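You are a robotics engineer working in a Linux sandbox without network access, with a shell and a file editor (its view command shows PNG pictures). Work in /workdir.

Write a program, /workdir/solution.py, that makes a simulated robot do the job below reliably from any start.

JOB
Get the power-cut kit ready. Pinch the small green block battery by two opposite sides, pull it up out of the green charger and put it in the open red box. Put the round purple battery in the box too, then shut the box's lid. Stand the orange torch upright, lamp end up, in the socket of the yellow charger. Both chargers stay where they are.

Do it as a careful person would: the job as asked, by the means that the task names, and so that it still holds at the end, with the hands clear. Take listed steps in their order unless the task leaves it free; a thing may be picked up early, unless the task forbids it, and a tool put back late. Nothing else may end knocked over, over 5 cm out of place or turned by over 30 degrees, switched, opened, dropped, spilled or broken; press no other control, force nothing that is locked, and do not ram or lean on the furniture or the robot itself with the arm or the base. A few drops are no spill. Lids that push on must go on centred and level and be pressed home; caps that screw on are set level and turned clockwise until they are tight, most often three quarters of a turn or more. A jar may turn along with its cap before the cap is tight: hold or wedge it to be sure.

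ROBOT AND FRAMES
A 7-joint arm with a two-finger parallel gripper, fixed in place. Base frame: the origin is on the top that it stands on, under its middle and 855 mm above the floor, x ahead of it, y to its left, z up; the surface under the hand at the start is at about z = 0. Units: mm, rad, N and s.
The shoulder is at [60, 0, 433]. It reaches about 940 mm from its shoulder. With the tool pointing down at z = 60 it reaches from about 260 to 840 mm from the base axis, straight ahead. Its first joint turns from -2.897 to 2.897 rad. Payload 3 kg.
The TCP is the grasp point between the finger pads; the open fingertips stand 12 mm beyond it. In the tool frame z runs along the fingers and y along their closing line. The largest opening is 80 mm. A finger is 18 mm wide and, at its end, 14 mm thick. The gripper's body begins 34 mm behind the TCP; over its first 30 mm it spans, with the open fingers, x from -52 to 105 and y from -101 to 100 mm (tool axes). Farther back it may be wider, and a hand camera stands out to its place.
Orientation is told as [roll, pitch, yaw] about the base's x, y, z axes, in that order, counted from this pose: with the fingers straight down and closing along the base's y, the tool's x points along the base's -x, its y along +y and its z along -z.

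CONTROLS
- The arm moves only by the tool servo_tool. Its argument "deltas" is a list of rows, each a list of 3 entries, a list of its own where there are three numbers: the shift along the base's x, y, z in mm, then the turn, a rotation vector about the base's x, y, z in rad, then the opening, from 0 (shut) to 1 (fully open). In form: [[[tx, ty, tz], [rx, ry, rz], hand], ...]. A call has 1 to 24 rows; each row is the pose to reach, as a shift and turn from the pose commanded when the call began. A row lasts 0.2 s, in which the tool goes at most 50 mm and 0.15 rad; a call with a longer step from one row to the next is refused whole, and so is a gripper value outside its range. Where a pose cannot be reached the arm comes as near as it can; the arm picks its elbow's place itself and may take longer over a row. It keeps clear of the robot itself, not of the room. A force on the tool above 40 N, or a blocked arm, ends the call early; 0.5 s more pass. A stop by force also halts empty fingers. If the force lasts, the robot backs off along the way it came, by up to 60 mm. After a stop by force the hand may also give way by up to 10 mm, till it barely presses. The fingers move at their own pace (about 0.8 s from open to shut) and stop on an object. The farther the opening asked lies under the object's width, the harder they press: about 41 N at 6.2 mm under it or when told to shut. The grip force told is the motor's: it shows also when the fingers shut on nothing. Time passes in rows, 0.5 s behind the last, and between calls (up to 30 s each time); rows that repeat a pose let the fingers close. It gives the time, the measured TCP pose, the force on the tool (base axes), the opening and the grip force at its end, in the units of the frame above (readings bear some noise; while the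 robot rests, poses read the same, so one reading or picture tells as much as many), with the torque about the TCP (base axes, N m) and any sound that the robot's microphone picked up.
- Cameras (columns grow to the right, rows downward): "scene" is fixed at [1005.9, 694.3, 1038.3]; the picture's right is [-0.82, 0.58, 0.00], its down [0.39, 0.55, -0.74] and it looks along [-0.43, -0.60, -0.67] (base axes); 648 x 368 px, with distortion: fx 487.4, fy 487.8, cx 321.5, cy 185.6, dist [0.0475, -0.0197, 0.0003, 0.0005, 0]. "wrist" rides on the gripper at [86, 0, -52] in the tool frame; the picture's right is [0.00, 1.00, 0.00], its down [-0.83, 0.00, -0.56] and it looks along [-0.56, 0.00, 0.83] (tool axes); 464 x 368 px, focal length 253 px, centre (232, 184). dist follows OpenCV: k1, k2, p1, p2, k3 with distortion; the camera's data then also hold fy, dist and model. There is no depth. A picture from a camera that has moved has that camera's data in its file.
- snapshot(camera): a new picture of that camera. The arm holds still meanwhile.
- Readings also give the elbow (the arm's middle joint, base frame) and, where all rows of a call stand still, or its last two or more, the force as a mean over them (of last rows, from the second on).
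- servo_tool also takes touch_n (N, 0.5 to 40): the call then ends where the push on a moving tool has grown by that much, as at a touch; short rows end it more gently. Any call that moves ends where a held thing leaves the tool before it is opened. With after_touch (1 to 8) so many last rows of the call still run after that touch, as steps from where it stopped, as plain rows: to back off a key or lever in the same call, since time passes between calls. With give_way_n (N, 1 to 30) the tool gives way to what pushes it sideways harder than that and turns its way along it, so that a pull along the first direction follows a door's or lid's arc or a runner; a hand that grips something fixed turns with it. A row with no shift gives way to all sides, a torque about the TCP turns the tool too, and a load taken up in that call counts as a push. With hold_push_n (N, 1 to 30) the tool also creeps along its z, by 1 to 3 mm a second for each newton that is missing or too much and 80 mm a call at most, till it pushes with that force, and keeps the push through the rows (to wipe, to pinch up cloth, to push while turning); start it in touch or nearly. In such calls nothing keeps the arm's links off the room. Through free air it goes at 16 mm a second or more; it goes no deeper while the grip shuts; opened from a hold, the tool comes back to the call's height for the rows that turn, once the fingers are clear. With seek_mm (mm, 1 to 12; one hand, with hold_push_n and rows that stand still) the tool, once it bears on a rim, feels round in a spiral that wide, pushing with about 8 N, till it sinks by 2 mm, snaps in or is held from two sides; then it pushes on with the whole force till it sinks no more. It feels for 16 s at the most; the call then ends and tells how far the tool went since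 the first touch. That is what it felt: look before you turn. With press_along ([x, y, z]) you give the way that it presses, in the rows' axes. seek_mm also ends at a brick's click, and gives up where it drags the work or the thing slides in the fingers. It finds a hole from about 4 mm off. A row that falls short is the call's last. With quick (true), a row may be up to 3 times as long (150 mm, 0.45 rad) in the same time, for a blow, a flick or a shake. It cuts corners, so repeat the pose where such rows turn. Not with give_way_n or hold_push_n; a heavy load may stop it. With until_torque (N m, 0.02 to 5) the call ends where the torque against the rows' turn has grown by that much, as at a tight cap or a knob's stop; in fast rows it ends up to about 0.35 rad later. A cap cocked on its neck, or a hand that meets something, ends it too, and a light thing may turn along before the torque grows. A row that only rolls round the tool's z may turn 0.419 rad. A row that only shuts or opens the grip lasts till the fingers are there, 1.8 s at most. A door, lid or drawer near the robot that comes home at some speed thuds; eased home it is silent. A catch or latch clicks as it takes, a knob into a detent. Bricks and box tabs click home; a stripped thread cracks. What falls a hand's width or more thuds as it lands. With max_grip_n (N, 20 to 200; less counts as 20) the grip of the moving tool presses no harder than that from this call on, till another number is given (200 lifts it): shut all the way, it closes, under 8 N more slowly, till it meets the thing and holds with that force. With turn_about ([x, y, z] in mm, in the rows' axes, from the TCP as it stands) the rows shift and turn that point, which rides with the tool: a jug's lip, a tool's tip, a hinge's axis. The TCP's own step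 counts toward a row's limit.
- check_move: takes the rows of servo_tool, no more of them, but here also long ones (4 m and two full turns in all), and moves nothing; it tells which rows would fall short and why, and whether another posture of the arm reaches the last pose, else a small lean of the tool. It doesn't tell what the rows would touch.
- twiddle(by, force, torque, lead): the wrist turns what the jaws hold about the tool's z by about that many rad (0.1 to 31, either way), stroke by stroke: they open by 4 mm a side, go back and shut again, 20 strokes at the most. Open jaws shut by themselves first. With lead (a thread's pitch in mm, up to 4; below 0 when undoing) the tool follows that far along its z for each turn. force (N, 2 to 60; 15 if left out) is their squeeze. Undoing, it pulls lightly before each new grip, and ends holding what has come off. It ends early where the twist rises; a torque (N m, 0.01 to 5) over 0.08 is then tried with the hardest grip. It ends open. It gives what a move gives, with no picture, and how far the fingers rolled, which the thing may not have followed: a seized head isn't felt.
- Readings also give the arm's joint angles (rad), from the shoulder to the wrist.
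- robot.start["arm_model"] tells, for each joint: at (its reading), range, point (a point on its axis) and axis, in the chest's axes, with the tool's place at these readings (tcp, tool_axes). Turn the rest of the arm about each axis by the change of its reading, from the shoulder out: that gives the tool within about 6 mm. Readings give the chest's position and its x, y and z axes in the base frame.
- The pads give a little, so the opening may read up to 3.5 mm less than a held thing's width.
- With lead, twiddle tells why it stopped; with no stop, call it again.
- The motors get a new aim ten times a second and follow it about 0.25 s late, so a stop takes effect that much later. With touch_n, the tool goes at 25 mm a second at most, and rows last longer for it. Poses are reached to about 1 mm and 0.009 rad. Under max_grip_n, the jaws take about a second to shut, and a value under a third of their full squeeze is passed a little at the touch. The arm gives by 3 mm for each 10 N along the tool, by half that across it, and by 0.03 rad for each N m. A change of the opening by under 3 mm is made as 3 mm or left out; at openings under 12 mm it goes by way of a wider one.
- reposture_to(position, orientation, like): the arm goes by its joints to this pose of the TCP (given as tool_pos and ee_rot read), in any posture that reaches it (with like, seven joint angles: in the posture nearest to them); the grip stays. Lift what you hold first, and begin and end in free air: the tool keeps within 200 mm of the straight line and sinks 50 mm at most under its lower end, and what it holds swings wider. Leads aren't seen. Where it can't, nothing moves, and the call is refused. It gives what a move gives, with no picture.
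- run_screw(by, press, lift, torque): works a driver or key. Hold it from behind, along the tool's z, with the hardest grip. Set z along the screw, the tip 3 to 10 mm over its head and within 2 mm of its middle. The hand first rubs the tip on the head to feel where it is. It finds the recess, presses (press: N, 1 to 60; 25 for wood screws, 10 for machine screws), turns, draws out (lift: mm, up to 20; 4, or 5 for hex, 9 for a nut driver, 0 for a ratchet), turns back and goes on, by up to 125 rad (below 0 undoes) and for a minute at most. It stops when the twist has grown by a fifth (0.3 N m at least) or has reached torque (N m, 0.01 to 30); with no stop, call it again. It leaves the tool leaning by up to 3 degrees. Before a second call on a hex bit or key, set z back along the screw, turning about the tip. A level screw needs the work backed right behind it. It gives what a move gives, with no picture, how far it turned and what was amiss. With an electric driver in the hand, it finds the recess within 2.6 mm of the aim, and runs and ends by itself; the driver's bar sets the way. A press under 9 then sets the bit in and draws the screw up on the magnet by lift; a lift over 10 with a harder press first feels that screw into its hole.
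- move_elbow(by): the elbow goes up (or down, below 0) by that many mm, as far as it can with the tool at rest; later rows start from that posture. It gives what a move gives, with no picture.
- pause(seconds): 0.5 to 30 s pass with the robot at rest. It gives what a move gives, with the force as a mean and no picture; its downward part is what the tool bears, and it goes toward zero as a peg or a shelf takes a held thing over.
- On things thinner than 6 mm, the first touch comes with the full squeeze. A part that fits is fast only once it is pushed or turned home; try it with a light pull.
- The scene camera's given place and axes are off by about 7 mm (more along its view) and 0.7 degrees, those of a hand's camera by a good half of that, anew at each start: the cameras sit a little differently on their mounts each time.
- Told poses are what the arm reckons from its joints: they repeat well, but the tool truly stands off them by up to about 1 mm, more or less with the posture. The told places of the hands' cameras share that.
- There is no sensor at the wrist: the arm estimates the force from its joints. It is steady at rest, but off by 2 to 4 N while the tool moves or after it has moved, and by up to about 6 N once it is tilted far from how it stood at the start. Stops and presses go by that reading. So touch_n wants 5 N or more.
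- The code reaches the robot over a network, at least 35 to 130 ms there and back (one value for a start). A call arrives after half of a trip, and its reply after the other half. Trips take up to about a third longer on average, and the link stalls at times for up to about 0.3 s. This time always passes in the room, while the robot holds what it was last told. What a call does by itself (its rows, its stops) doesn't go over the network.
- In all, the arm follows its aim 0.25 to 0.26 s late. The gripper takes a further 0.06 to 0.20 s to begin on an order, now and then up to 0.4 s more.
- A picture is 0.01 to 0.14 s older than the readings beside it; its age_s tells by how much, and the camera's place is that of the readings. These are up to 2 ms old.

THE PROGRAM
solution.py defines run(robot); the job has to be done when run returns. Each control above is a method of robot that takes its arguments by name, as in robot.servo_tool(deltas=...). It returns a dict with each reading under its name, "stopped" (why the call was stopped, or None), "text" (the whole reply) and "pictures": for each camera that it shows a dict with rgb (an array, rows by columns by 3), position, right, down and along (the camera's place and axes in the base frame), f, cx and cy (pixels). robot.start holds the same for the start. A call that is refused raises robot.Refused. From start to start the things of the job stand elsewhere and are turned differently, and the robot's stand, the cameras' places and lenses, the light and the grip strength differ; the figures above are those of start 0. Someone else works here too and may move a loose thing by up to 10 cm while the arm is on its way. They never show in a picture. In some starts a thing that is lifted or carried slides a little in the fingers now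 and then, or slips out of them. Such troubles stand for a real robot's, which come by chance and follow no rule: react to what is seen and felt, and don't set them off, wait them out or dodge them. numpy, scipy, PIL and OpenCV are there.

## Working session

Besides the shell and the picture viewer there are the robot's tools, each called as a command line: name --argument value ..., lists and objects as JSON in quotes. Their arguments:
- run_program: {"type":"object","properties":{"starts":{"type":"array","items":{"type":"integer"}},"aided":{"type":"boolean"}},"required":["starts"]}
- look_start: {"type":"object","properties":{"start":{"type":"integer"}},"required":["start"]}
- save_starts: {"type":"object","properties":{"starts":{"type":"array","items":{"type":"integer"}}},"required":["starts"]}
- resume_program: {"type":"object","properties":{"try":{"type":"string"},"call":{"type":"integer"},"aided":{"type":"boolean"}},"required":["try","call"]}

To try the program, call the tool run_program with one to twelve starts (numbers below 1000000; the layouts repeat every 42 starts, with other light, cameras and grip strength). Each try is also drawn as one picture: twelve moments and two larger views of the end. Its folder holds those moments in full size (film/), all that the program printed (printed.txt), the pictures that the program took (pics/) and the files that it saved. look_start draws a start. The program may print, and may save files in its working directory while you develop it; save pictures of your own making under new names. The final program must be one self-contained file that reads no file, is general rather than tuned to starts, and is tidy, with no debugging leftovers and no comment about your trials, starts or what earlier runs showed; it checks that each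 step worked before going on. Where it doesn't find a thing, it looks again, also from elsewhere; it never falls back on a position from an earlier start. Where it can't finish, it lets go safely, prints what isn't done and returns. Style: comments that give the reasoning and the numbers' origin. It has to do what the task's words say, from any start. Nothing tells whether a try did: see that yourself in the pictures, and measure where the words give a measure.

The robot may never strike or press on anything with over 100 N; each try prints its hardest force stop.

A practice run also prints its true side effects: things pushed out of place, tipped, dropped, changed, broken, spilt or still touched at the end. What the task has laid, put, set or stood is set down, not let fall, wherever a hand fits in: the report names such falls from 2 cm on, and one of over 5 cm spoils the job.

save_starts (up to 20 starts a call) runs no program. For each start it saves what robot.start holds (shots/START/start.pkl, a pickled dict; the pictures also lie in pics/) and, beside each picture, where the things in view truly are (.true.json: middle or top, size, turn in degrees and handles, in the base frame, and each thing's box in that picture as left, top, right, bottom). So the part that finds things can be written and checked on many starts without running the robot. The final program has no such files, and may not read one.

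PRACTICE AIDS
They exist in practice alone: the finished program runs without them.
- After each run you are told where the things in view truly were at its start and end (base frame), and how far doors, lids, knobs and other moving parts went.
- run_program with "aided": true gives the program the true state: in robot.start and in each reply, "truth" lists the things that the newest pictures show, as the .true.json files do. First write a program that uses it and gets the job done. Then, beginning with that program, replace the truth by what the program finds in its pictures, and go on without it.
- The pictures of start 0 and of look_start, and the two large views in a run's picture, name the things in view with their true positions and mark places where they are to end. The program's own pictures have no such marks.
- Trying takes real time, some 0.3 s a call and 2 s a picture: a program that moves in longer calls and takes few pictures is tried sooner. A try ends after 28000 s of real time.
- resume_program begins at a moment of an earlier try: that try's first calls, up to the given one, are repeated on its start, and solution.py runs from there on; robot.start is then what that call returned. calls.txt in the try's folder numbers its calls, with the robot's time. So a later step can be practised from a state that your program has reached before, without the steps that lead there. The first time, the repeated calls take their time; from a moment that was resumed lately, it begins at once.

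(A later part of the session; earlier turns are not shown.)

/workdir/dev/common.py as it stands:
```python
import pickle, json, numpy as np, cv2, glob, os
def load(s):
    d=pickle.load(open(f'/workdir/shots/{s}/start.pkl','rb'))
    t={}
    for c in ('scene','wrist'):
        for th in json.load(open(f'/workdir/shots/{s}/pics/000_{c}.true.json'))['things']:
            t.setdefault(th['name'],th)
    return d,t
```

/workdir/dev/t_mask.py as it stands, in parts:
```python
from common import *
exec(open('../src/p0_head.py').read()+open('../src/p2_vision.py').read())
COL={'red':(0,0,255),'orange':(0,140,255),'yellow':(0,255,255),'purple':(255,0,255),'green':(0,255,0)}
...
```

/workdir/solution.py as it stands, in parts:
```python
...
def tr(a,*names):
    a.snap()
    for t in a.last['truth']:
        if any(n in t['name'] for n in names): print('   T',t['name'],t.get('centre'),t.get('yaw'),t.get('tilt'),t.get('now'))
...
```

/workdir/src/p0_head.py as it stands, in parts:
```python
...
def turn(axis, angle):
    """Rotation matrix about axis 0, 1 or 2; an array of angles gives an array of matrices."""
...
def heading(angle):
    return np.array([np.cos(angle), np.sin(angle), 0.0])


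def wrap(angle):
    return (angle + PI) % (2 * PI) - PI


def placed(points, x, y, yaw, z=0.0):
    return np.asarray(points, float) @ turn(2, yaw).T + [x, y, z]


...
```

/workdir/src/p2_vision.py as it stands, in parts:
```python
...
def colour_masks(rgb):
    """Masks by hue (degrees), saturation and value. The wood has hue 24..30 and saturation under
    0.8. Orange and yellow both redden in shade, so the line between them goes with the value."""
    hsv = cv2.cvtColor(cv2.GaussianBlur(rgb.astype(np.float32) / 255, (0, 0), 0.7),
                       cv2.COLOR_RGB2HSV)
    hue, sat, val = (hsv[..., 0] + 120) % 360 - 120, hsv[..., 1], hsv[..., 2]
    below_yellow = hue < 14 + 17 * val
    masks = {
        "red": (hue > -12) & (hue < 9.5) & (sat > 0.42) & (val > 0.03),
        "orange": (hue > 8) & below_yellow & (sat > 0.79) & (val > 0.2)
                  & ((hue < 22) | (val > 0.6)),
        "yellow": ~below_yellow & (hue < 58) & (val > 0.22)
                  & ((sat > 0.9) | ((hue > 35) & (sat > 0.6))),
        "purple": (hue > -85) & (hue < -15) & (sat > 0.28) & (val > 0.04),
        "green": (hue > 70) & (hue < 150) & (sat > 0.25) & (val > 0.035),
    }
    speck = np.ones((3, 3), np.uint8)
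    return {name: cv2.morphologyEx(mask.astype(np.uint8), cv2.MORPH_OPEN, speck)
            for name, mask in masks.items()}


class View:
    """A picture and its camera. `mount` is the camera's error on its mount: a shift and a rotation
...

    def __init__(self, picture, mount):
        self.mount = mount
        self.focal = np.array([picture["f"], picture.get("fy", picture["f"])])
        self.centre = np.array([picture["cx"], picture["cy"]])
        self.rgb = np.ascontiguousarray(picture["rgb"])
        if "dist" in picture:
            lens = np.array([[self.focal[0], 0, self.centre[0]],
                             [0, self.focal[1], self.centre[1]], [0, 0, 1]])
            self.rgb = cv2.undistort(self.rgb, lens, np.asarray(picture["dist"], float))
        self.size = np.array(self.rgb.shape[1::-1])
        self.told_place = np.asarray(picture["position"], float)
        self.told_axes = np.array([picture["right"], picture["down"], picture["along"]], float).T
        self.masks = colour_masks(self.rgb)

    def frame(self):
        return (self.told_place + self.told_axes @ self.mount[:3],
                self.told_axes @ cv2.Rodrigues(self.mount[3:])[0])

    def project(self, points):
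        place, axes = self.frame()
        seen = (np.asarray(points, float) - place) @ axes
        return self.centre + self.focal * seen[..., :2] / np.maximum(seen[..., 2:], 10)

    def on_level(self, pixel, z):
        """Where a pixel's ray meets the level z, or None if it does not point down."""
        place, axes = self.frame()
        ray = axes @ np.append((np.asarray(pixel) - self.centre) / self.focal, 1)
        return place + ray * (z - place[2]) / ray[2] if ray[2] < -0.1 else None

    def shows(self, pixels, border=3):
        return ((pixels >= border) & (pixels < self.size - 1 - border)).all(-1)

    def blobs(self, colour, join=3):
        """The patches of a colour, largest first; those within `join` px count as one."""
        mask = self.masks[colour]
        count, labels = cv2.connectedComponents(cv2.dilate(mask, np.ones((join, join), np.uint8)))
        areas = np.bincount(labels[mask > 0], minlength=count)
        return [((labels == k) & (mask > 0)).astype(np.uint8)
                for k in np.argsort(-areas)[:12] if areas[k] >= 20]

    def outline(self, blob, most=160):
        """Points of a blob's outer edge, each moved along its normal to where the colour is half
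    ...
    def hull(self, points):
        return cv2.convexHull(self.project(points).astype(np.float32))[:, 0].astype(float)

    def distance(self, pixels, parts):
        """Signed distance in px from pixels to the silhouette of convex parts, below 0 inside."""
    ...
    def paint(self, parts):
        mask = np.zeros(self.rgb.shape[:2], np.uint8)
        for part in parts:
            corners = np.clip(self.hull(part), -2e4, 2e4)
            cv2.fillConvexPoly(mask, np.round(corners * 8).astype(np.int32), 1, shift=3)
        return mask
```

View /workdir/dev/v.png

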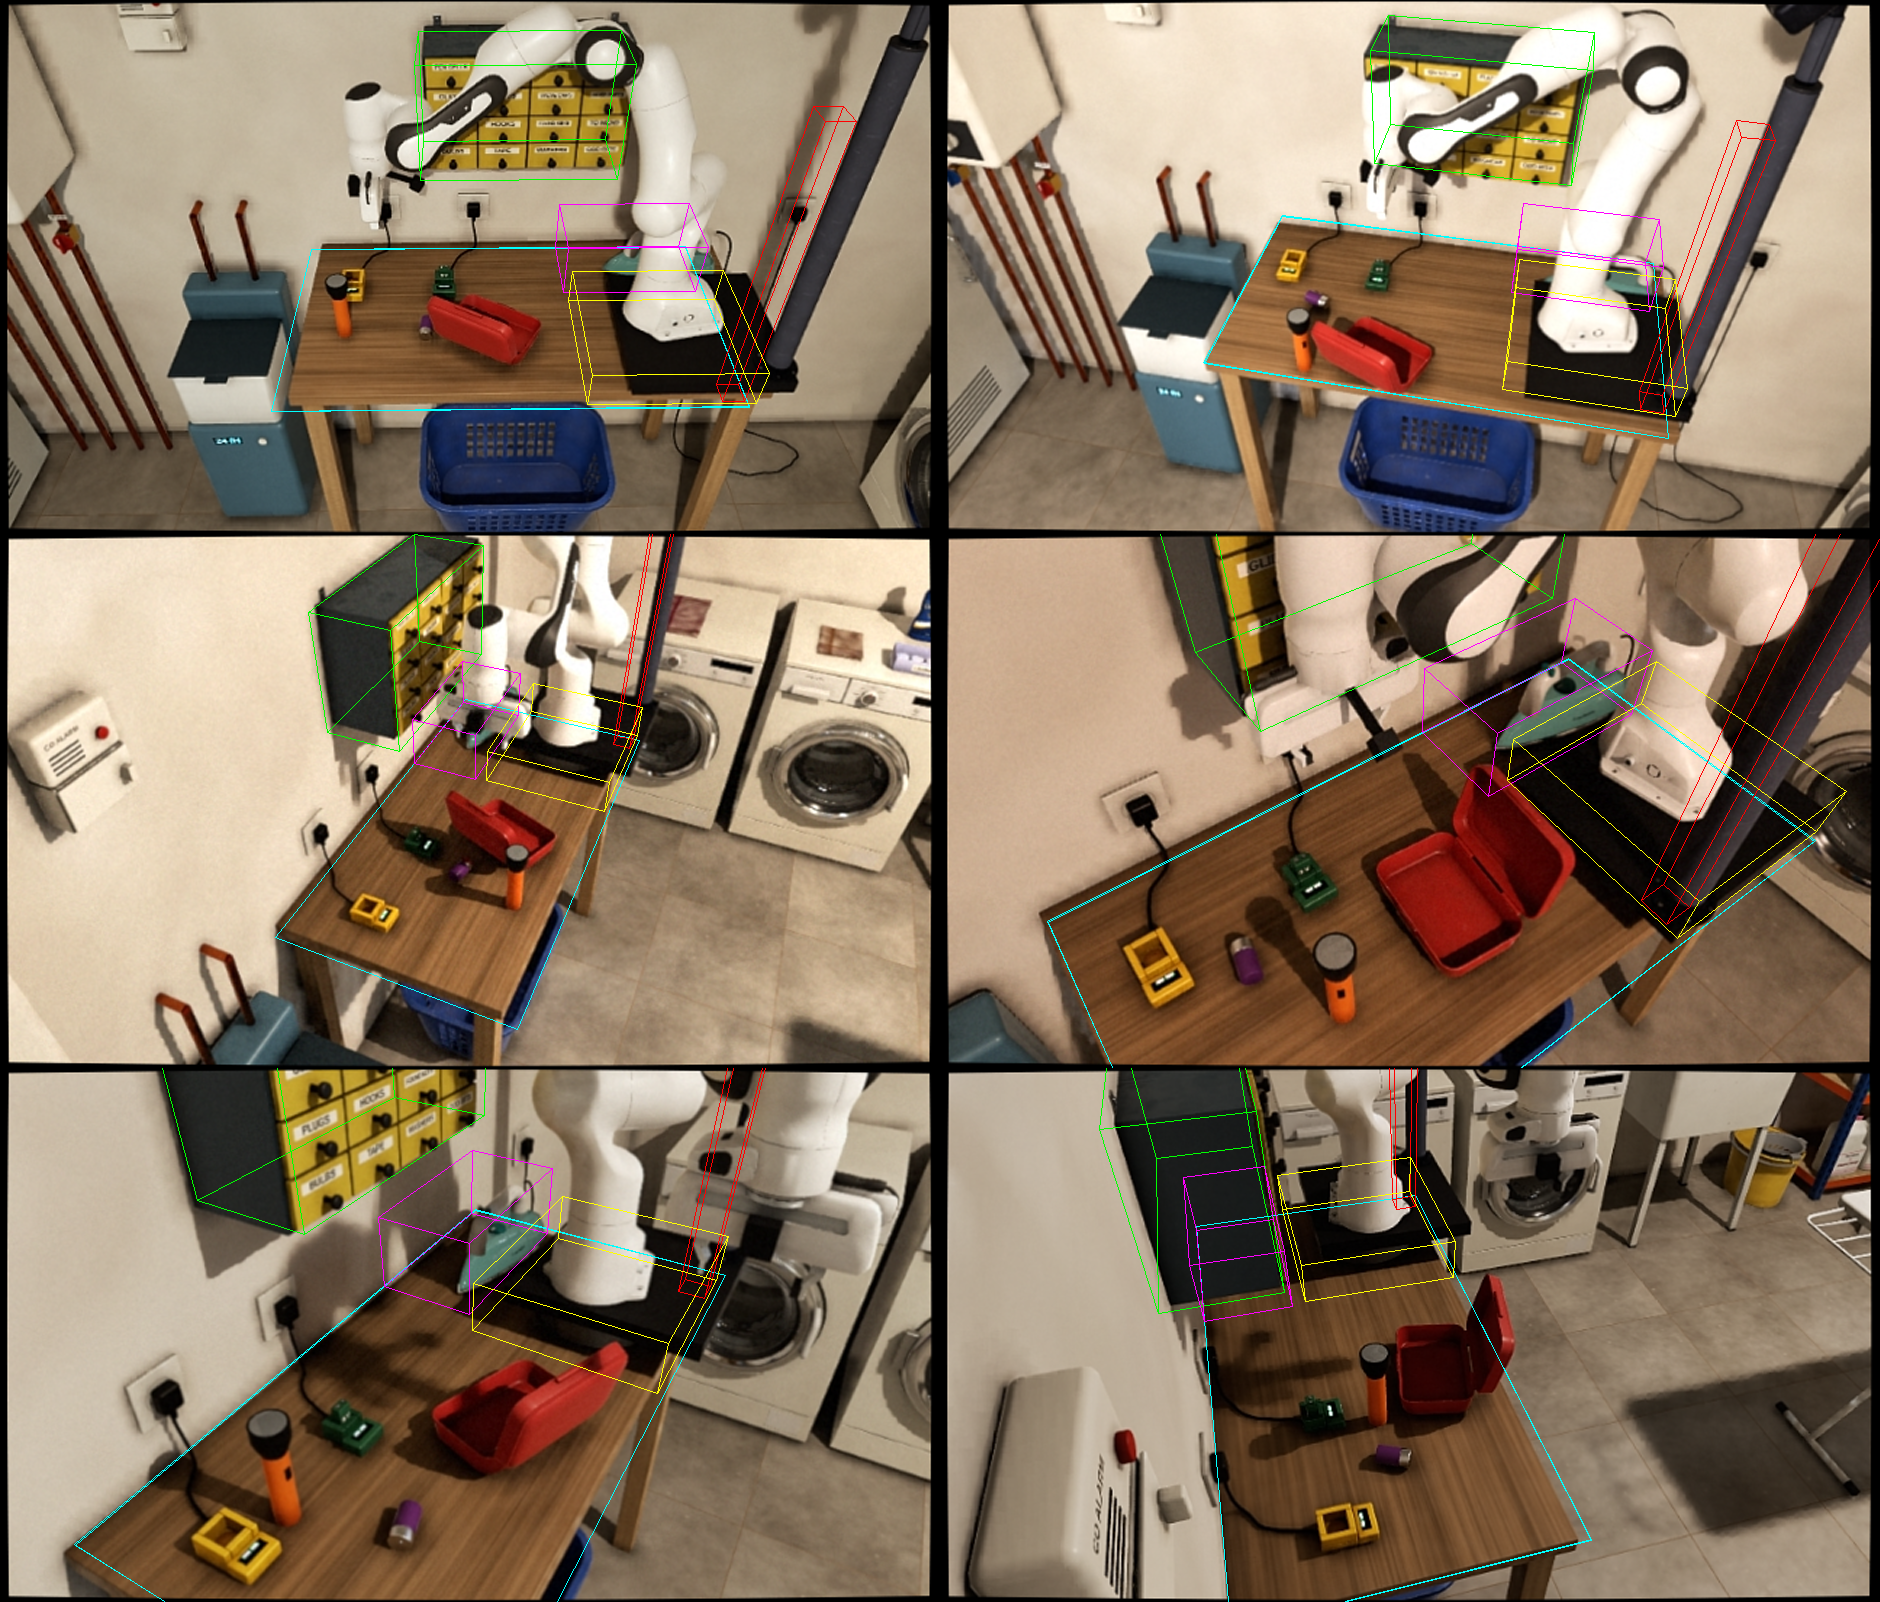

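```bash
cd /workdir
cd src; cat > p1_shapes.py <<'E'

# ------------------------------------------------------------------------------------ shapes
# Sizes are measured on the things in close-up pictures, and by touch.

BOX_FLOOR = 4.5            # top of the box's floor
HINGE = np.array([0.0, 71.0, 45.0])  # in the box's frame: x along the hinge, y toward it
LID_TOP = 30.0             # the lid's outer face above the hinge; shut, it lies at z = 75
SOCKET_FLOOR = 13.0        # of both chargers
SOCKET_RIM = 34.0
CHARGER_SPACING = 240.0    # from the green charger's slot to the yellow one's socket


def lathe(*profile):
    """Corner points of a body of revolution about z, from (radius, z) pairs."""
    angles = np.arange(24) * PI / 12
    return np.vstack([np.c_[r * np.cos(angles), r * np.sin(angles), np.full(24, z)]
                      for r, z in profile])


def slab(half_x, y0, y1, corner, *levels):
    """Corner points of a block with round corners, from (z, inset) pairs."""
    centres = [(half_x - corner, y1 - corner), (corner - half_x, y1 - corner),
               (corner - half_x, y0 + corner), (half_x - corner, y0 + corner)]
    return np.array([np.array([x, y, z]) + (corner - inset) * heading((k + step / 4) * PI / 2)
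                     for k, (x, y) in enumerate(centres)
                     for z, inset in levels for step in range(5)])


class Solid:
    """An obstacle: the box from `low` to `high`, its x-y section grown by `radius`."""

    def __init__(self, name, low, high, radius=0.0, margin=6.0):
        self.name, self.radius, self.margin = name, radius, margin
        self.centre, self.half = np.add(high, low) / 2, np.subtract(high, low) / 2
        self.axes = np.eye(3)

    def moved(self, axes, shift, doubt=0.0):
        solid = Solid(self.name, -self.half, self.half, self.radius, self.margin + doubt)
        solid.centre, solid.axes = axes @ self.centre + shift, axes @ self.axes
        return solid


class Shape:
    """A thing in its own frame: convex parts of its colour, parts of another colour that may
    cover them, solids to keep clear of, and balls (z, radius) that enclose it when carried."""

    def __init__(self, colour, parts, solids, covers=(), balls=()):
        self.colour, self.parts, self.solids = colour, parts, solids
        self.covers, self.balls = covers, balls


class Stance:
    """A way for a shape to rest: tipped by `axes` and shifted by `shift`. `turns` is how many yaws
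    are tried to find it, 0 where yaw makes no difference. `grips` lists how it can be pinched."""

    def __init__(self, name, shape, turns, axes=np.eye(3), shift=(0, 0, 0), grips=()):
        self.name, self.shape, self.turns, self.grips = name, shape, turns, grips
        self.axes, self.shift = axes, np.array(shift, float)


class Grip:
    """A pinch across `width`, with the hand turned by `yaw` from the thing's yaw and at `along` on
    its x axis. The thing's top is at `top`, and stands out by `reach` toward the palm's sides."""

    def __init__(self, yaw, width, top, reach, along=0.0):
        self.yaw, self.width, self.top, self.reach, self.along = yaw, width, top, reach, along


class Thing:
    """A thing as last seen: its stance and place, the level it rests on and the place's doubt."""

    def __init__(self, stance, x, y, yaw, floor=0.0, doubt=2.0):
        self.stance, self.shape = stance, stance.shape
        self.x, self.y, self.yaw, self.floor, self.doubt = x, y, yaw, floor, doubt
        self.place = np.array([x, y, floor])
        self.axes = turn(2, yaw) @ stance.axes
        self.origin = placed(stance.shift, x, y, yaw, floor)

    def at(self, point):
        """A point of the thing's level frame, in the base frame."""
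        return placed(point, self.x, self.y, self.yaw, self.floor)

    def parts(self):
        return [part @ self.axes.T + self.origin for part in self.shape.parts]

    def covers(self):
        return [part @ self.axes.T + self.origin for part in self.shape.covers]

    def solids(self):
        return [solid.moved(self.axes, self.origin, self.doubt) for solid in self.shape.solids]


def box_shape(lid_angle):
    """The lunch box, 210 x 138 x 43, with its lid open by that angle. Both halves are hollow."""
    def walls(name, y, z0, z1, margin):
        return [Solid(name, (x0, y + y0, z0), (x1, y + y1, z1), margin=margin)
                for x0, x1, y0, y1 in ((-105, 105, -72, -65), (-105, 105, 65, 69),
                                       (-105, -101, -69, 69), (101, 105, -69, 69))]

    swing = turn(0, -lid_angle)
    lid = slab(105, -140, -2, 25, (2, 0), (21, 1), (LID_TOP, 12)) @ swing.T + HINGE
    lid_solids = walls("lid", -73, 0, LID_TOP, 8)
    lid_solids.append(Solid("lid", (-105, -140, 22), (105, 0, LID_TOP), margin=8))
    return Shape("red", [slab(105, -69, 69, 25, (0, 6), (43, 0)), lid],
                 walls("box", 0, 0, 44, 3) + [solid.moved(swing, HINGE) for solid in lid_solids])


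def charger_shape(colour, half_x, half_y, extra=()):
    """A socket round the origin and, toward +y and away from the wall, a lower panel with lamps."""
    socket = slab(half_x, -half_y, half_y, 1.5, (0, 0), (SOCKET_RIM, 0))
    panel = slab(29.5, half_y + 1, half_y + 34, 2.5, (0, 0), (21.5, 0))
    return Shape(colour, [socket, panel, *extra],
                 [Solid(colour, part.min(0), part.max(0)) for part in (socket, panel)])


BLOCK = Shape("green", [slab(13, -8.5, 8.5, 1.5, (-24.5, 0), (21, 0))],
              [Solid("block", (-13, -8.5, -24.5), (13, 8.5, 24.5), margin=4)],
              balls=[(-13, 18), (10, 18)])
CELL = Shape("purple", [lathe((16, -29.5), (16, 12))],
             [Solid("cell", (0, 0, -29.5), (0, 0, 29.5), 16, margin=4)],
             covers=[lathe((16, 12), (16, 28))], balls=[(-16, 19), (0, 18), (16, 19)])
TORCH = Shape("orange", [lathe((14, 0), (16, 2), (16, 124))],
              [Solid("torch", (0, 0, 0), (0, 0, 124), 18, margin=14),
               Solid("torch", (0, 0, 124), (0, 0, 172), 26, margin=14)],
              covers=[lathe((16, 124), (26, 151), (26, 172))],
              balls=[(11, 19), (38, 19), (66, 19), (94, 19), (122, 22), (152, 30)])
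LAMPS = {"green": [(-6.9, 33.2, 23.5), (6.9, 33.2, 23.5)],
         "yellow": [(-6.9, 41.6, 23.5), (6.9, 41.6, 23.5)]}

ALL_ROUND = np.arange(24) * PI / 12


def both_ways(yaw, *sizes):
    return [Grip(yaw, *sizes), Grip(yaw + PI, *sizes)]


LAID = turn(1, PI / 2)  # the own z axis along x
BLOCK_UP = Stance("standing", BLOCK, 4, shift=(0, 0, 24.5),
                  grips=both_ways(PI / 2, 26, 49, 8.5) + both_ways(0, 17, 49, 13))
TORCH_UP = Stance("standing", TORCH, 0, grips=[Grip(yaw, 52, 172, 26) for yaw in ALL_ROUND])
STANCES = {
    "green": [Stance("loaded", charger_shape("green", 24.7, 20.2, [
        BLOCK.parts[0] + (24.5 + SOCKET_FLOOR) * UP]), 8)],
    "yellow": [Stance("empty", charger_shape("yellow", 28.5, 28.5), 8)],
    # The lid's weight holds it open down to about 72 degrees; below that it swings shut.
    "box": [Stance("open", box_shape(np.radians(105)), 16), Stance("down", box_shape(0), 16),
            Stance("raised", box_shape(np.radians(85)), 16)],
    "block": [BLOCK_UP,
              Stance("flat", BLOCK, 6, LAID @ turn(2, PI / 2), (0, 0, 8.5),
                     both_ways(0, 26, 17, 24.5) + both_ways(PI / 2, 49, 17, 13)),
              Stance("on edge", BLOCK, 6, LAID, (0, 0, 13), both_ways(0, 17, 26, 24.5))],
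    "cell": [Stance("lying", CELL, 12, LAID, (0, 0, 16), both_ways(0, 32, 32, 29.5))]
            + [Stance("standing", CELL, 0, axes, (0, 0, 29.5),
                      [Grip(yaw, 32, 59, 16) for yaw in ALL_ROUND])
               for axes in (np.eye(3), turn(0, PI))],
    # Lying, the torch rests on its foot and its head's rim, 10 mm wider and 151 mm farther along.
    "torch": [TORCH_UP, Stance("lying", TORCH, 16, turn(1, PI / 2 - 10 / 151), (-86, 0, 16),
                               both_ways(0, 32, 38, 30, 10))],
}

E
python3 - <<'E'
s=open('p2_vision.py').read()
s=s.replace('''"red": (hue > -12) & (hue < 9.5)''','''"red": (hue > -9) & (hue < 9.5)''').replace('(hue > -85) & (hue < -15)','(hue > -85) & (hue < -9)')
s=s.replace('''    speck = np.ones((3, 3), np.uint8)
''','''    # The torch's shaded foot reads as red: a warm patch that is mostly orange is all orange.
    warm = masks["red"] | masks["orange"]
    count, labels = cv2.connectedComponents(warm.astype(np.uint8))
    orange = np.bincount(labels[masks["orange"]], minlength=count) > np.bincount(labels.ravel()) / 2
    masks["orange"] |= orange[labels]
    masks["red"] &= ~orange[labels]
    speck = np.ones((3, 3), np.uint8)
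''')
s=s.replace('''self.centre = np.array([picture["cx"], picture["cy"]])''','''self.centre = np.array([picture["cx"], picture["cy"]]) - 0.5  # to pixel indices''')
s=s.replace('''        return cv2.convexHull(self.project(points).astype(np.float32))[:, 0].astype(float)
''','''        pixels = self.project(points)
        return pixels[cv2.convexHull(pixels.astype(np.float32), returnPoints=False)[:, 0]]
''')
s=s.replace('''    def blobs(self, colour, join=3):
        """The patches of a colour, largest first; those within `join` px count as one."""
        mask = self.masks[colour]
        count, labels = cv2.connectedComponents(cv2.dilate(mask, np.ones((join, join), np.uint8)))
''','''    def blobs(self, colour, without=()):
        """The patches of a colour outside the parts `without`, largest first. A gap of a few
        pixels, as a highlight makes, does not split a patch."""
        gap = np.ones((5, 5), np.uint8)
        mask = self.masks[colour] & (1 - cv2.dilate(self.paint(without), gap))
        count, labels = cv2.connectedComponents(cv2.dilate(mask, gap))
''')
s=s.replace('[:12] if areas','[:25] if areas')
s+='''    def hiding(self, parts, covers):
        """Those covers that lie before the coloured part."""
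        place = self.frame()[0]
        return [cover for cover in covers if np.linalg.norm(cover.mean(0) - place)
                < np.linalg.norm(parts[0].mean(0) - place)]

    def misfit(self, edge, parts, covers):
        """How far outline points lie off what shows of the coloured parts, in px."""
        return np.maximum(self.distance(edge, parts),
                          -self.distance(edge, self.hiding(parts, covers)))

    def silhouette(self, thing):
        parts = thing.parts()
        return self.paint(parts) & (1 - self.paint(self.hiding(parts, thing.covers())))

    def lamps(self, name, charger):
        """Pixels of a charger's two lamps, which burn out to white in a green glow, or None."""
        expected = self.project(charger.at(LAMPS[name]))
        spacing = np.linalg.norm(expected[1] - expected[0])
        if spacing < 8 or not self.shows(expected, spacing).all():
            return None
        corner = np.maximum(expected.mean(0) - 2 * spacing, 0).astype(int)
        patch = self.rgb[corner[1]:, corner[0]:][:int(4 * spacing), :int(4 * spacing)].astype(float)
        white = np.clip(patch.min(2) - 90, 0, 90) * (patch[..., 1] >= patch[..., 0] - 5)
        count, labels = cv2.connectedComponents((white > 0).astype(np.uint8))
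        if count < 2:
            return None
        mass = np.bincount(labels.ravel(), white.ravel())
        rows, columns = np.nonzero((mass > 0.4 * mass.max())[labels])
        weight, pixels = white[rows, columns], np.c_[columns, rows] + corner
        side = (pixels - np.average(pixels, 0, weight)) @ (expected[1] - expected[0]) > 0
        if side.all() or not side.any():
            return None
        seen = np.array([np.average(pixels[half], 0, weight[half]) for half in (~side, side)])
        whole = np.linalg.norm(seen[1] - seen[0] - expected[1] + expected[0]) < 0.15 * spacing
        return seen if whole else None


def settle(misfit, guess, spread, scales=(8, 5, 3, 2, 1.4, 1, 0.8, 0.8)):
    """Robust least squares about a guess with the given spread. The scale of what still counts as
    an inlier shrinks from round to round; points inside a silhouette, which shade and things in
    front produce, are given up sooner than points outside."""
    guess, spread = np.asarray(guess, float), np.asarray(spread, float)
    change = np.zeros(len(guess))
    for scale in scales:
        values = guess + change * spread
        off = misfit(values)
        slopes = np.stack([misfit(values + step) - off for step in np.diag(spread) / 200], 1) * 200
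        weights = 1 / (1 + (off / np.where(off > 0, 1.5 * scale, scale)) ** 2)
        change -= np.linalg.solve((slopes.T * weights) @ slopes + np.eye(len(guess)),
                                  (slopes.T * weights) @ off + change)
    return guess + change * spread


def overlap(blob, silhouette):
    """Shares of the blob that the silhouette explains, and of the silhouette that it fills."""
    common = np.count_nonzero(blob & silhouette)
    return common / np.count_nonzero(blob), common / max(np.count_nonzero(silhouette), 1)


def fit(view, blob, edge, guess):
    """A thing fitted to a blob from a guess, and a score up to 1 that is 0 for a poor fit."""
    def misfit(values):
        thing = Thing(guess.stance, *values, guess.floor)
        return view.misfit(edge, thing.parts(), thing.covers())

    values = settle(misfit, [guess.x, guess.y, guess.yaw], [20, 20, 0.4])
    thing = Thing(guess.stance, *values[:2], values[2] if guess.stance.turns else 0.0, guess.floor)
    explained, filled = overlap(blob, view.silhouette(thing))
    on_edge = np.mean(np.abs(misfit(values)) < 1.5)
    in_view = view.shows(view.project(np.vstack(thing.parts()))).mean()
    if explained < 0.85 or filled < 0.5 or on_edge < 0.5 or in_view < 0.45:
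        return thing, 0.0
    # A pixel's size at the thing, more for what is hidden or cut off, and the mount's own doubt.
    pixel = np.linalg.norm(thing.place - view.told_place) / view.focal[0]
    thing.doubt = view.doubt + pixel * (1 + 6 * max(0.0, 0.85 - filled * in_view))
    return thing, explained * filled ** 0.5 * on_edge


def guesses(view, blob, stance, floor, possible):
    """(overlap, thing) for each yaw of a stance, set so that its silhouette centres on the blob."""
    centre = np.argwhere(blob).mean(0)[::-1]
    level = np.vstack(Thing(stance, 0, 0, 0, floor).parts())[:, 2].mean()
    spot = view.on_level(centre, level)
    if spot is None or not possible(spot):
        return
    for yaw in np.arange(max(stance.turns, 1)) * 2 * PI / max(stance.turns, 1):
        if stance.shape is BLOCK:
            yaw /= 2  # half a turn leaves it the same
        place = spot
        for _ in range(2):
            moments = cv2.moments(view.silhouette(Thing(stance, *place[:2], yaw, floor)), True)
            if not 0.8 < moments["m00"] / np.count_nonzero(blob) * 1.5 < 6:
                return
            drawn = view.on_level(np.array([moments["m10"], moments["m01"]]) / moments["m00"], level)
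            if drawn is None:
                return
            place = place + spot - drawn
        thing = Thing(stance, *place[:2], yaw, floor)
        yield np.prod(overlap(blob, view.silhouette(thing))), thing


def find(view, stances, known, possible, floor=0.0, without=()):
    """The best fit in a picture of a thing in any of its stances at a possible place, or None.
    Where it still fits well at its known place, nothing else is tried."""
    best, best_score = None, 0.0
    for blob in view.blobs(stances[0].shape.colour, without):
        if known and overlap(blob, view.silhouette(known))[0] > 0.5:
            thing, score = fit(view, blob, view.outline(blob), known)
            if score > 0.75:
                return thing
            if score > best_score:
                best, best_score = thing, score
        tries = sorted((guess for stance in stances
                        for guess in guesses(view, blob, stance, floor, possible)),
                       key=lambda guess: -guess[0])
        for share, guess in tries[:5]:
            if share > 0.25:
                thing, score = fit(view, blob, view.outline(blob), guess)
                if score > best_score and possible(thing.place):
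                    best, best_score = thing, score
    return best

'''
s=s.replace('''    def __init__(self, picture, mount):
        self.mount = mount
''','''    def __init__(self, picture, mount, doubt):
        self.mount, self.doubt = mount, doubt
''')
open('p2_vision.py','w').write(s)
E
cd ../dev; cat > t_find.py <<'E'
from common import *
import time,sys
exec(''.join(open(f'../src/{n}.py').read() for n in('p0_head','p1_shapes','p2_vision')))
def truth_of(t):
    g=t['charged spare battery'];y=t['torch charger cradle'];T=t['orange torch'];D=t['torch battery'];B=t['lunch box']
    r=np.radians
    return {'green':(*g['centre'][:2],r(g['yaw'])+PI),'yellow':(*y['top'][:2],r(y['yaw'])+PI),'torch':(*T['centre'][:2],0),'cell':(*D['centre'][:2],r(D['yaw'])+PI/2),'box':(*B['centre'][:2],r(B['yaw']))}
if __name__=='__main__':
  for s in range(46):
    d,t=load(s);tr=truth_of(t);line=f'{s:2d}'
    for cam in('scene','wrist'):
        t0=time.time();v=View(d['pictures'][cam],np.zeros(6),5)
        for n in tr:
            f=find(v,STANCES[n],None,lambda p:250<np.hypot(p[0]-60,p[1])<980)
            if f is None: line+=f' {n[0]}:   --   '
            else: line+=f' {n[0]}:{np.hypot(f.x-tr[n][0],f.y-tr[n][1]):3.0f}/{np.degrees(wrap(f.yaw-tr[n][2])):4.0f}'+('' if f.stance is STANCES[n][0] else '!')
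        line+=f' {time.time()-t0:.1f}s |'
    print(line)
E
python3 t_find.py
```

```text
 0 g: 12/  -0 y: 11/   1 t: 10/   0 c: 11/  -5 b: 10/  -0 0.3s | g: 29/-179 y:   --    t:  3/   0 c: 21/ 179 b:  2/  -1 0.2s |
 1 g: 21/  -0 y: 21/   2 t: 73/ -45! c: 16/   4 b: 19/  -1 0.3s | g: 34/-178 y:  3/  -0 t:  5/   0 c:  2/  -1 b:  2/  -0 0.2s |
 2 g:  3/  -1 y:  4/  -1 t:  4/   0 c:  5/  13 b:  3/  -0 0.3s | g:   --    y:  7/  -0 t:  5/   0 c:  8/  -0 b:   --    0.2s |
 3 g: 12/   2 y: 12/   4 t:  8/   0 c: 10/   5 b: 11/   0 0.3s | g:  5/  -1 y:  6/   0 t:  7/   0 c:  6/   1 b:  6/   2! 0.2s |
 4 g:  8/  -0 y: 17/  -0 t: 12/   0 c: 23/ 168 b:  6/  -0 0.3s | g:  4/  -1 y:  0/   1 t:   --    c:  3/   1 b:   --    0.1s |
 5 g: 55/  -0 y: 66/   2 t: 56/   0 c: 52/   2 b: 49/  -0 0.2s | g:   --    y:  2/   1 t: 28/ 152! c:   --    b:  2/   1 0.1s |
 6 g: 22/  -0 y: 24/   2 t: 21/   0 c: 24/   2 b: 21/   1 0.3s | g: 26/-176 y: 10/   5 t:  6/   0 c: 20/-178 b:  9/   1! 0.2s |
 7 g: 24/   1 y: 26/  21 t: 22/   0 c: 24/   4 b: 25/   1 0.3s | g:   --    y:  5/  -1 t:  5/   0 c:   --    b:   --    0.1s |
 8 g:  7/ -25 y:  6/  -2 t:  7/   0 c: 11/  -9 b:  7/   1 0.3s | g:  2/   0 y:  4/   1 t:  4/   0 c: 19/ -46! b:  3/   0 0.2s |
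 9 g: 30/   4 y: 33/  -1 t: 30/   0 c: 28/   2 b: 23/   1 0.3s | g:  4/  -1 y:  8/  -2 t:  6/   0 c: 22/ 180 b:   --    0.2s |
10 g: 31/  -1 y: 25/  -0 t: 26/   0 c: 28/   0 b: 33/  -0 0.3s | g:   --    y:  8/   2 t:  6/   0 c: 20/ 115 b:  6/  -0 0.2s |
11 g: 25/   0 y: 27/  -3 t: 23/   0 c: 25/  -1 b: 22/  -1 0.3s | g:  8/  -0 y:  9/  -0 t:  7/   0 c:  7/   2 b:  3/   0 0.2s |
12 g:   --    y: 10/-178 t: 20/   0 c: 21/ -12 b:   --    0.2s | g: 33/-168 y:  6/   1 t:  5/   0 c:  5/   3 b:  2/   1 0.2s |
13 g: 13/-168 y: 16/   1 t: 13/   0 c: 15/  -1 b: 13/   1 0.3s | g:  7/   0 y: 11/   1 t: 13/   0 c:  8/   1 b:  5/   0 0.2s |
14 g:  8/  -1 y:  9/   1 t:  4/   0 c:  5/   1 b:  6/  -0 0.3s | g:  2/  -0 y:  1/   0 t:   --    c:   --    b:  1/   0 0.2s |
15 g: 19/  -1 y: 26/   1 t: 20/   0 c: 21/   0 b: 17/   1 0.2s | g:   --    y: 12/   0 t: 14/   0 c:  9/   2 b:  4/   1 0.2s |
16 g: 17/  -3 y: 15/   2 t: 11/   0 c: 14/   0 b: 17/   1! 0.2s | g:   --    y: 11/ -29 t: 18/ 149! c:  6/   0 b:   --    0.2s |
17 g: 25/   0 y: 26/   0 t: 22/   0 c: 24/   2 b: 20/   1 0.3s | g:   --    y:  9/   0 t:  4/   0 c:  7/   0 b:  4/   0 0.2s |
18 g:  2/  -0 y:  1/   3 t:  4/   0 c:  4/  -0 b:  9/   1 0.3s | g:   --    y: 10/   1 t:  9/   0 c:   --    b:  8/  -0 0.2s |
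19 g: 10/   1 y: 14/   2 t: 13/   0 c: 13/  -2 b: 11/  -0 0.2s | g: 11/  -0 y: 10/   0 t:  8/   0 c:  7/   2 b:  8/   0 0.2s |
20 g:  6/  -4 y:  5/  -1 t:  4/   0 c: 18/ 180 b:  5/  -0 0.2s | g:   --    y: 14/  -0 t: 14/   0 c:  8/   1 b:  5/   1 0.2s |
21 g: 23/  -1 y: 19/  -1 t: 12/   0 c: 14/  -1 b: 23/  -0 0.2s | g:   --    y:   --    t:  3/   0 c: 22/-174 b: 11/   3! 0.2s |
22 g:   --    y:  3/  -0 t:  2/   0 c:  4/  -1 b:  5/  -1 0.3s | g:   --    y: 16/  -5 t: 11/   0 c: 23/ 179 b: 13/ 180! 0.2s |
23 g:  8/  -1 y:  4/  -1 t:  7/   0 c:  7/   2 b:  8/  -0 0.3s | g:  6/  -1 y:  8/   1 t:  4/   0 c:   --    b:  6/   0 0.2s |
24 g: 10/   3 y: 11/   2 t: 12/   0 c: 12/  -4 b:  6/  -1! 0.3s | g:   --    y: 16/   1 t: 15/   0 c:  8/   3 b:  4/   1 0.2s |
25 g: 23/  -1 y: 40/ 178 t: 17/   0 c: 19/  -1 b: 20/   1 0.2s | g:   --    y:   --    t:  2/   0 c:  3/   2 b:  4/  -1 0.1s |
26 g: 16/   1 y: 19/  -2 t: 17/   0 c: 37/ 180 b: 12/  -0 0.2s | g:  8/  -1 y:  8/   1 t:  6/   0 c:  6/   1 b: 79/ 180! 0.2s |
27 g:  7/  -3 y:  9/   0 t: 10/   0 c:  8/   2 b:  6/   1 0.3s | g: 30/  99 y:  1/   0 t:  2/   0 c:  2/   0 b: 52/ -91 0.2s |
28 g: 15/  -4 y: 15/   0 t: 13/   0 c: 14/  -0 b: 12/   1 0.3s | g:   --    y:  2/   2 t:  3/   0 c:   --    b:  3/   0 0.2s |
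29 g: 11/  -2 y:  8/  -1 t:  8/   0 c:  7/  -1 b: 13/   0 0.3s | g:   --    y: 19/  -2 t: 13/   0 c: 13/   2 b:  7/  -1 0.2s |
30 g: 24/   2 y: 24/  -1 t: 80/-164! c: 23/   0 b: 22/  -1 0.3s | g:   --    y:  7/   1 t:  2/   0 c:  6/   5 b:  2/   0 0.2s |
31 g:   --    y:   --    t: 21/   0 c: 25/   2 b: 20/   0 0.2s | g:   --    y:  5/   1 t:  5/   0 c:  5/  16 b:   --    0.2s |
32 g: 28/  13 y: 18/   2 t: 13/   0 c: 14/  -0 b: 12/  -0 0.3s | g:  4/  -0 y:  2/   1 t:  2/   0 c:  3/   2 b:  5/   1 0.2s |
33 g:   --    y: 10/  -1 t:  9/   0 c: 11/  -4 b: 11/   0 0.2s | g:   --    y:  3/   0 t:  2/   0 c:  2/   1 b:   --    0.1s |
34 g:  8/  -1 y:  7/   0 t:  3/   0 c:  6/  -3 b:  9/  -0 0.3s | g:  2/   0 y:  3/   2 t:  3/   0 c:  3/  -0 b:  3/  -0 0.2s |
35 g: 18/  -1 y: 19/   0 t: 16/   0 c: 17/  -1 b: 17/   0 0.3s | g: 10/   1 y:  9/   1 t:   --    c:  9/  -0 b: 11/  -2! 0.2s |
36 g:  9/   9 y:  8/   0 t:  8/   0 c:  8/  -0 b:  3/  -1 0.3s | g:   --    y:  3/  -1 t:  2/   0 c:  2/   2 b:  1/   0 0.2s |
37 g: 46/ 176 y: 11/   1 t: 11/   0 c: 12/  -2 b: 10/  -0 0.3s | g:   --    y: 15/   1 t: 10/   0 c:  8/  -2 b:  3/  -1 0.2s |
38 g: 24/ 168 y: 22/  -0 t: 18/   0 c: 18/  -4 b: 21/  -2 0.3s | g:   --    y: 10/   2 t:   --    c:   --    b:  6/   1 0.1s |
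39 g: 19/  -0 y: 21/  -1 t: 19/   0 c: 18/  -1 b: 17/   0 0.3s | g:   --    y: 13/   1 t: 10/   0 c:  8/  -1 b:  5/  -1 0.2s |
40 g: 11/   3 y: 13/   3 t:  9/   0 c: 10/  -2 b: 10/   0 0.3s | g:   --    y:   --    t:  5/   0 c:  8/  11 b:  1/   0 0.1s |
41 g: 35/   2 y: 36/   4 t: 28/   0 c: 34/  -8 b: 28/   1 0.3s | g:  8/  -0 y: 12/   1 t:  6/   0 c:  8/   2 b:  4/   1 0.2s |
42 g:  9/  -1 y:  5/  -1 t:  7/   0 c:  7/   0 b:  6/  -0 0.3s | g:   --    y:  5/   1 t:  5/   0 c:  3/  -2 b:   --    0.1s |
43 g: 18/   1 y: 23/   0 t: 17/   0 c: 12/ 180 b: 15/   0 0.3s | g:   --    y:  5/   0 t:  6/   0 c:  4/   2 b:   --    0.1s |
44 g:  8/   1 y: 24/-173 t:  7/   0 c:   --    b:  4/   1 0.2s | g:   --    y:  1/   1 t:  3/   0 c:  1/   1 b:   --    0.2s |
45 g: 13/   0 y: 10/   3 t:  8/   0 c:  9/  -1 b:  9/  -1 0.3s | g:  2/  -1 y:  2/   0 t:  1/   0 c:  0/   1 b:  1/   1! 0.2s |
```

```bash
cd /workdir; ls; ls src dev runs
```

```text
dev
pics
runs
shots
solution.py
src
start0
dev:
col.py
common.py
fitns.py
kin.py
layouts.txt
lib0.py
lib1.py
m_scene0.png
m_scene12.png
m_scene24.png
m_scene36.png
m_wrist0.png
m_wrist12.png
m_wrist24.png
m_wrist36.png
t_dims.py
t_dims2.py
t_find.py
t_mask.py
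t_room.py
v.png
v2.png

runs:
004_start1
005_start1
006_start1

src:
p0_head.py
p1_shapes.py
p2_vision.py
```

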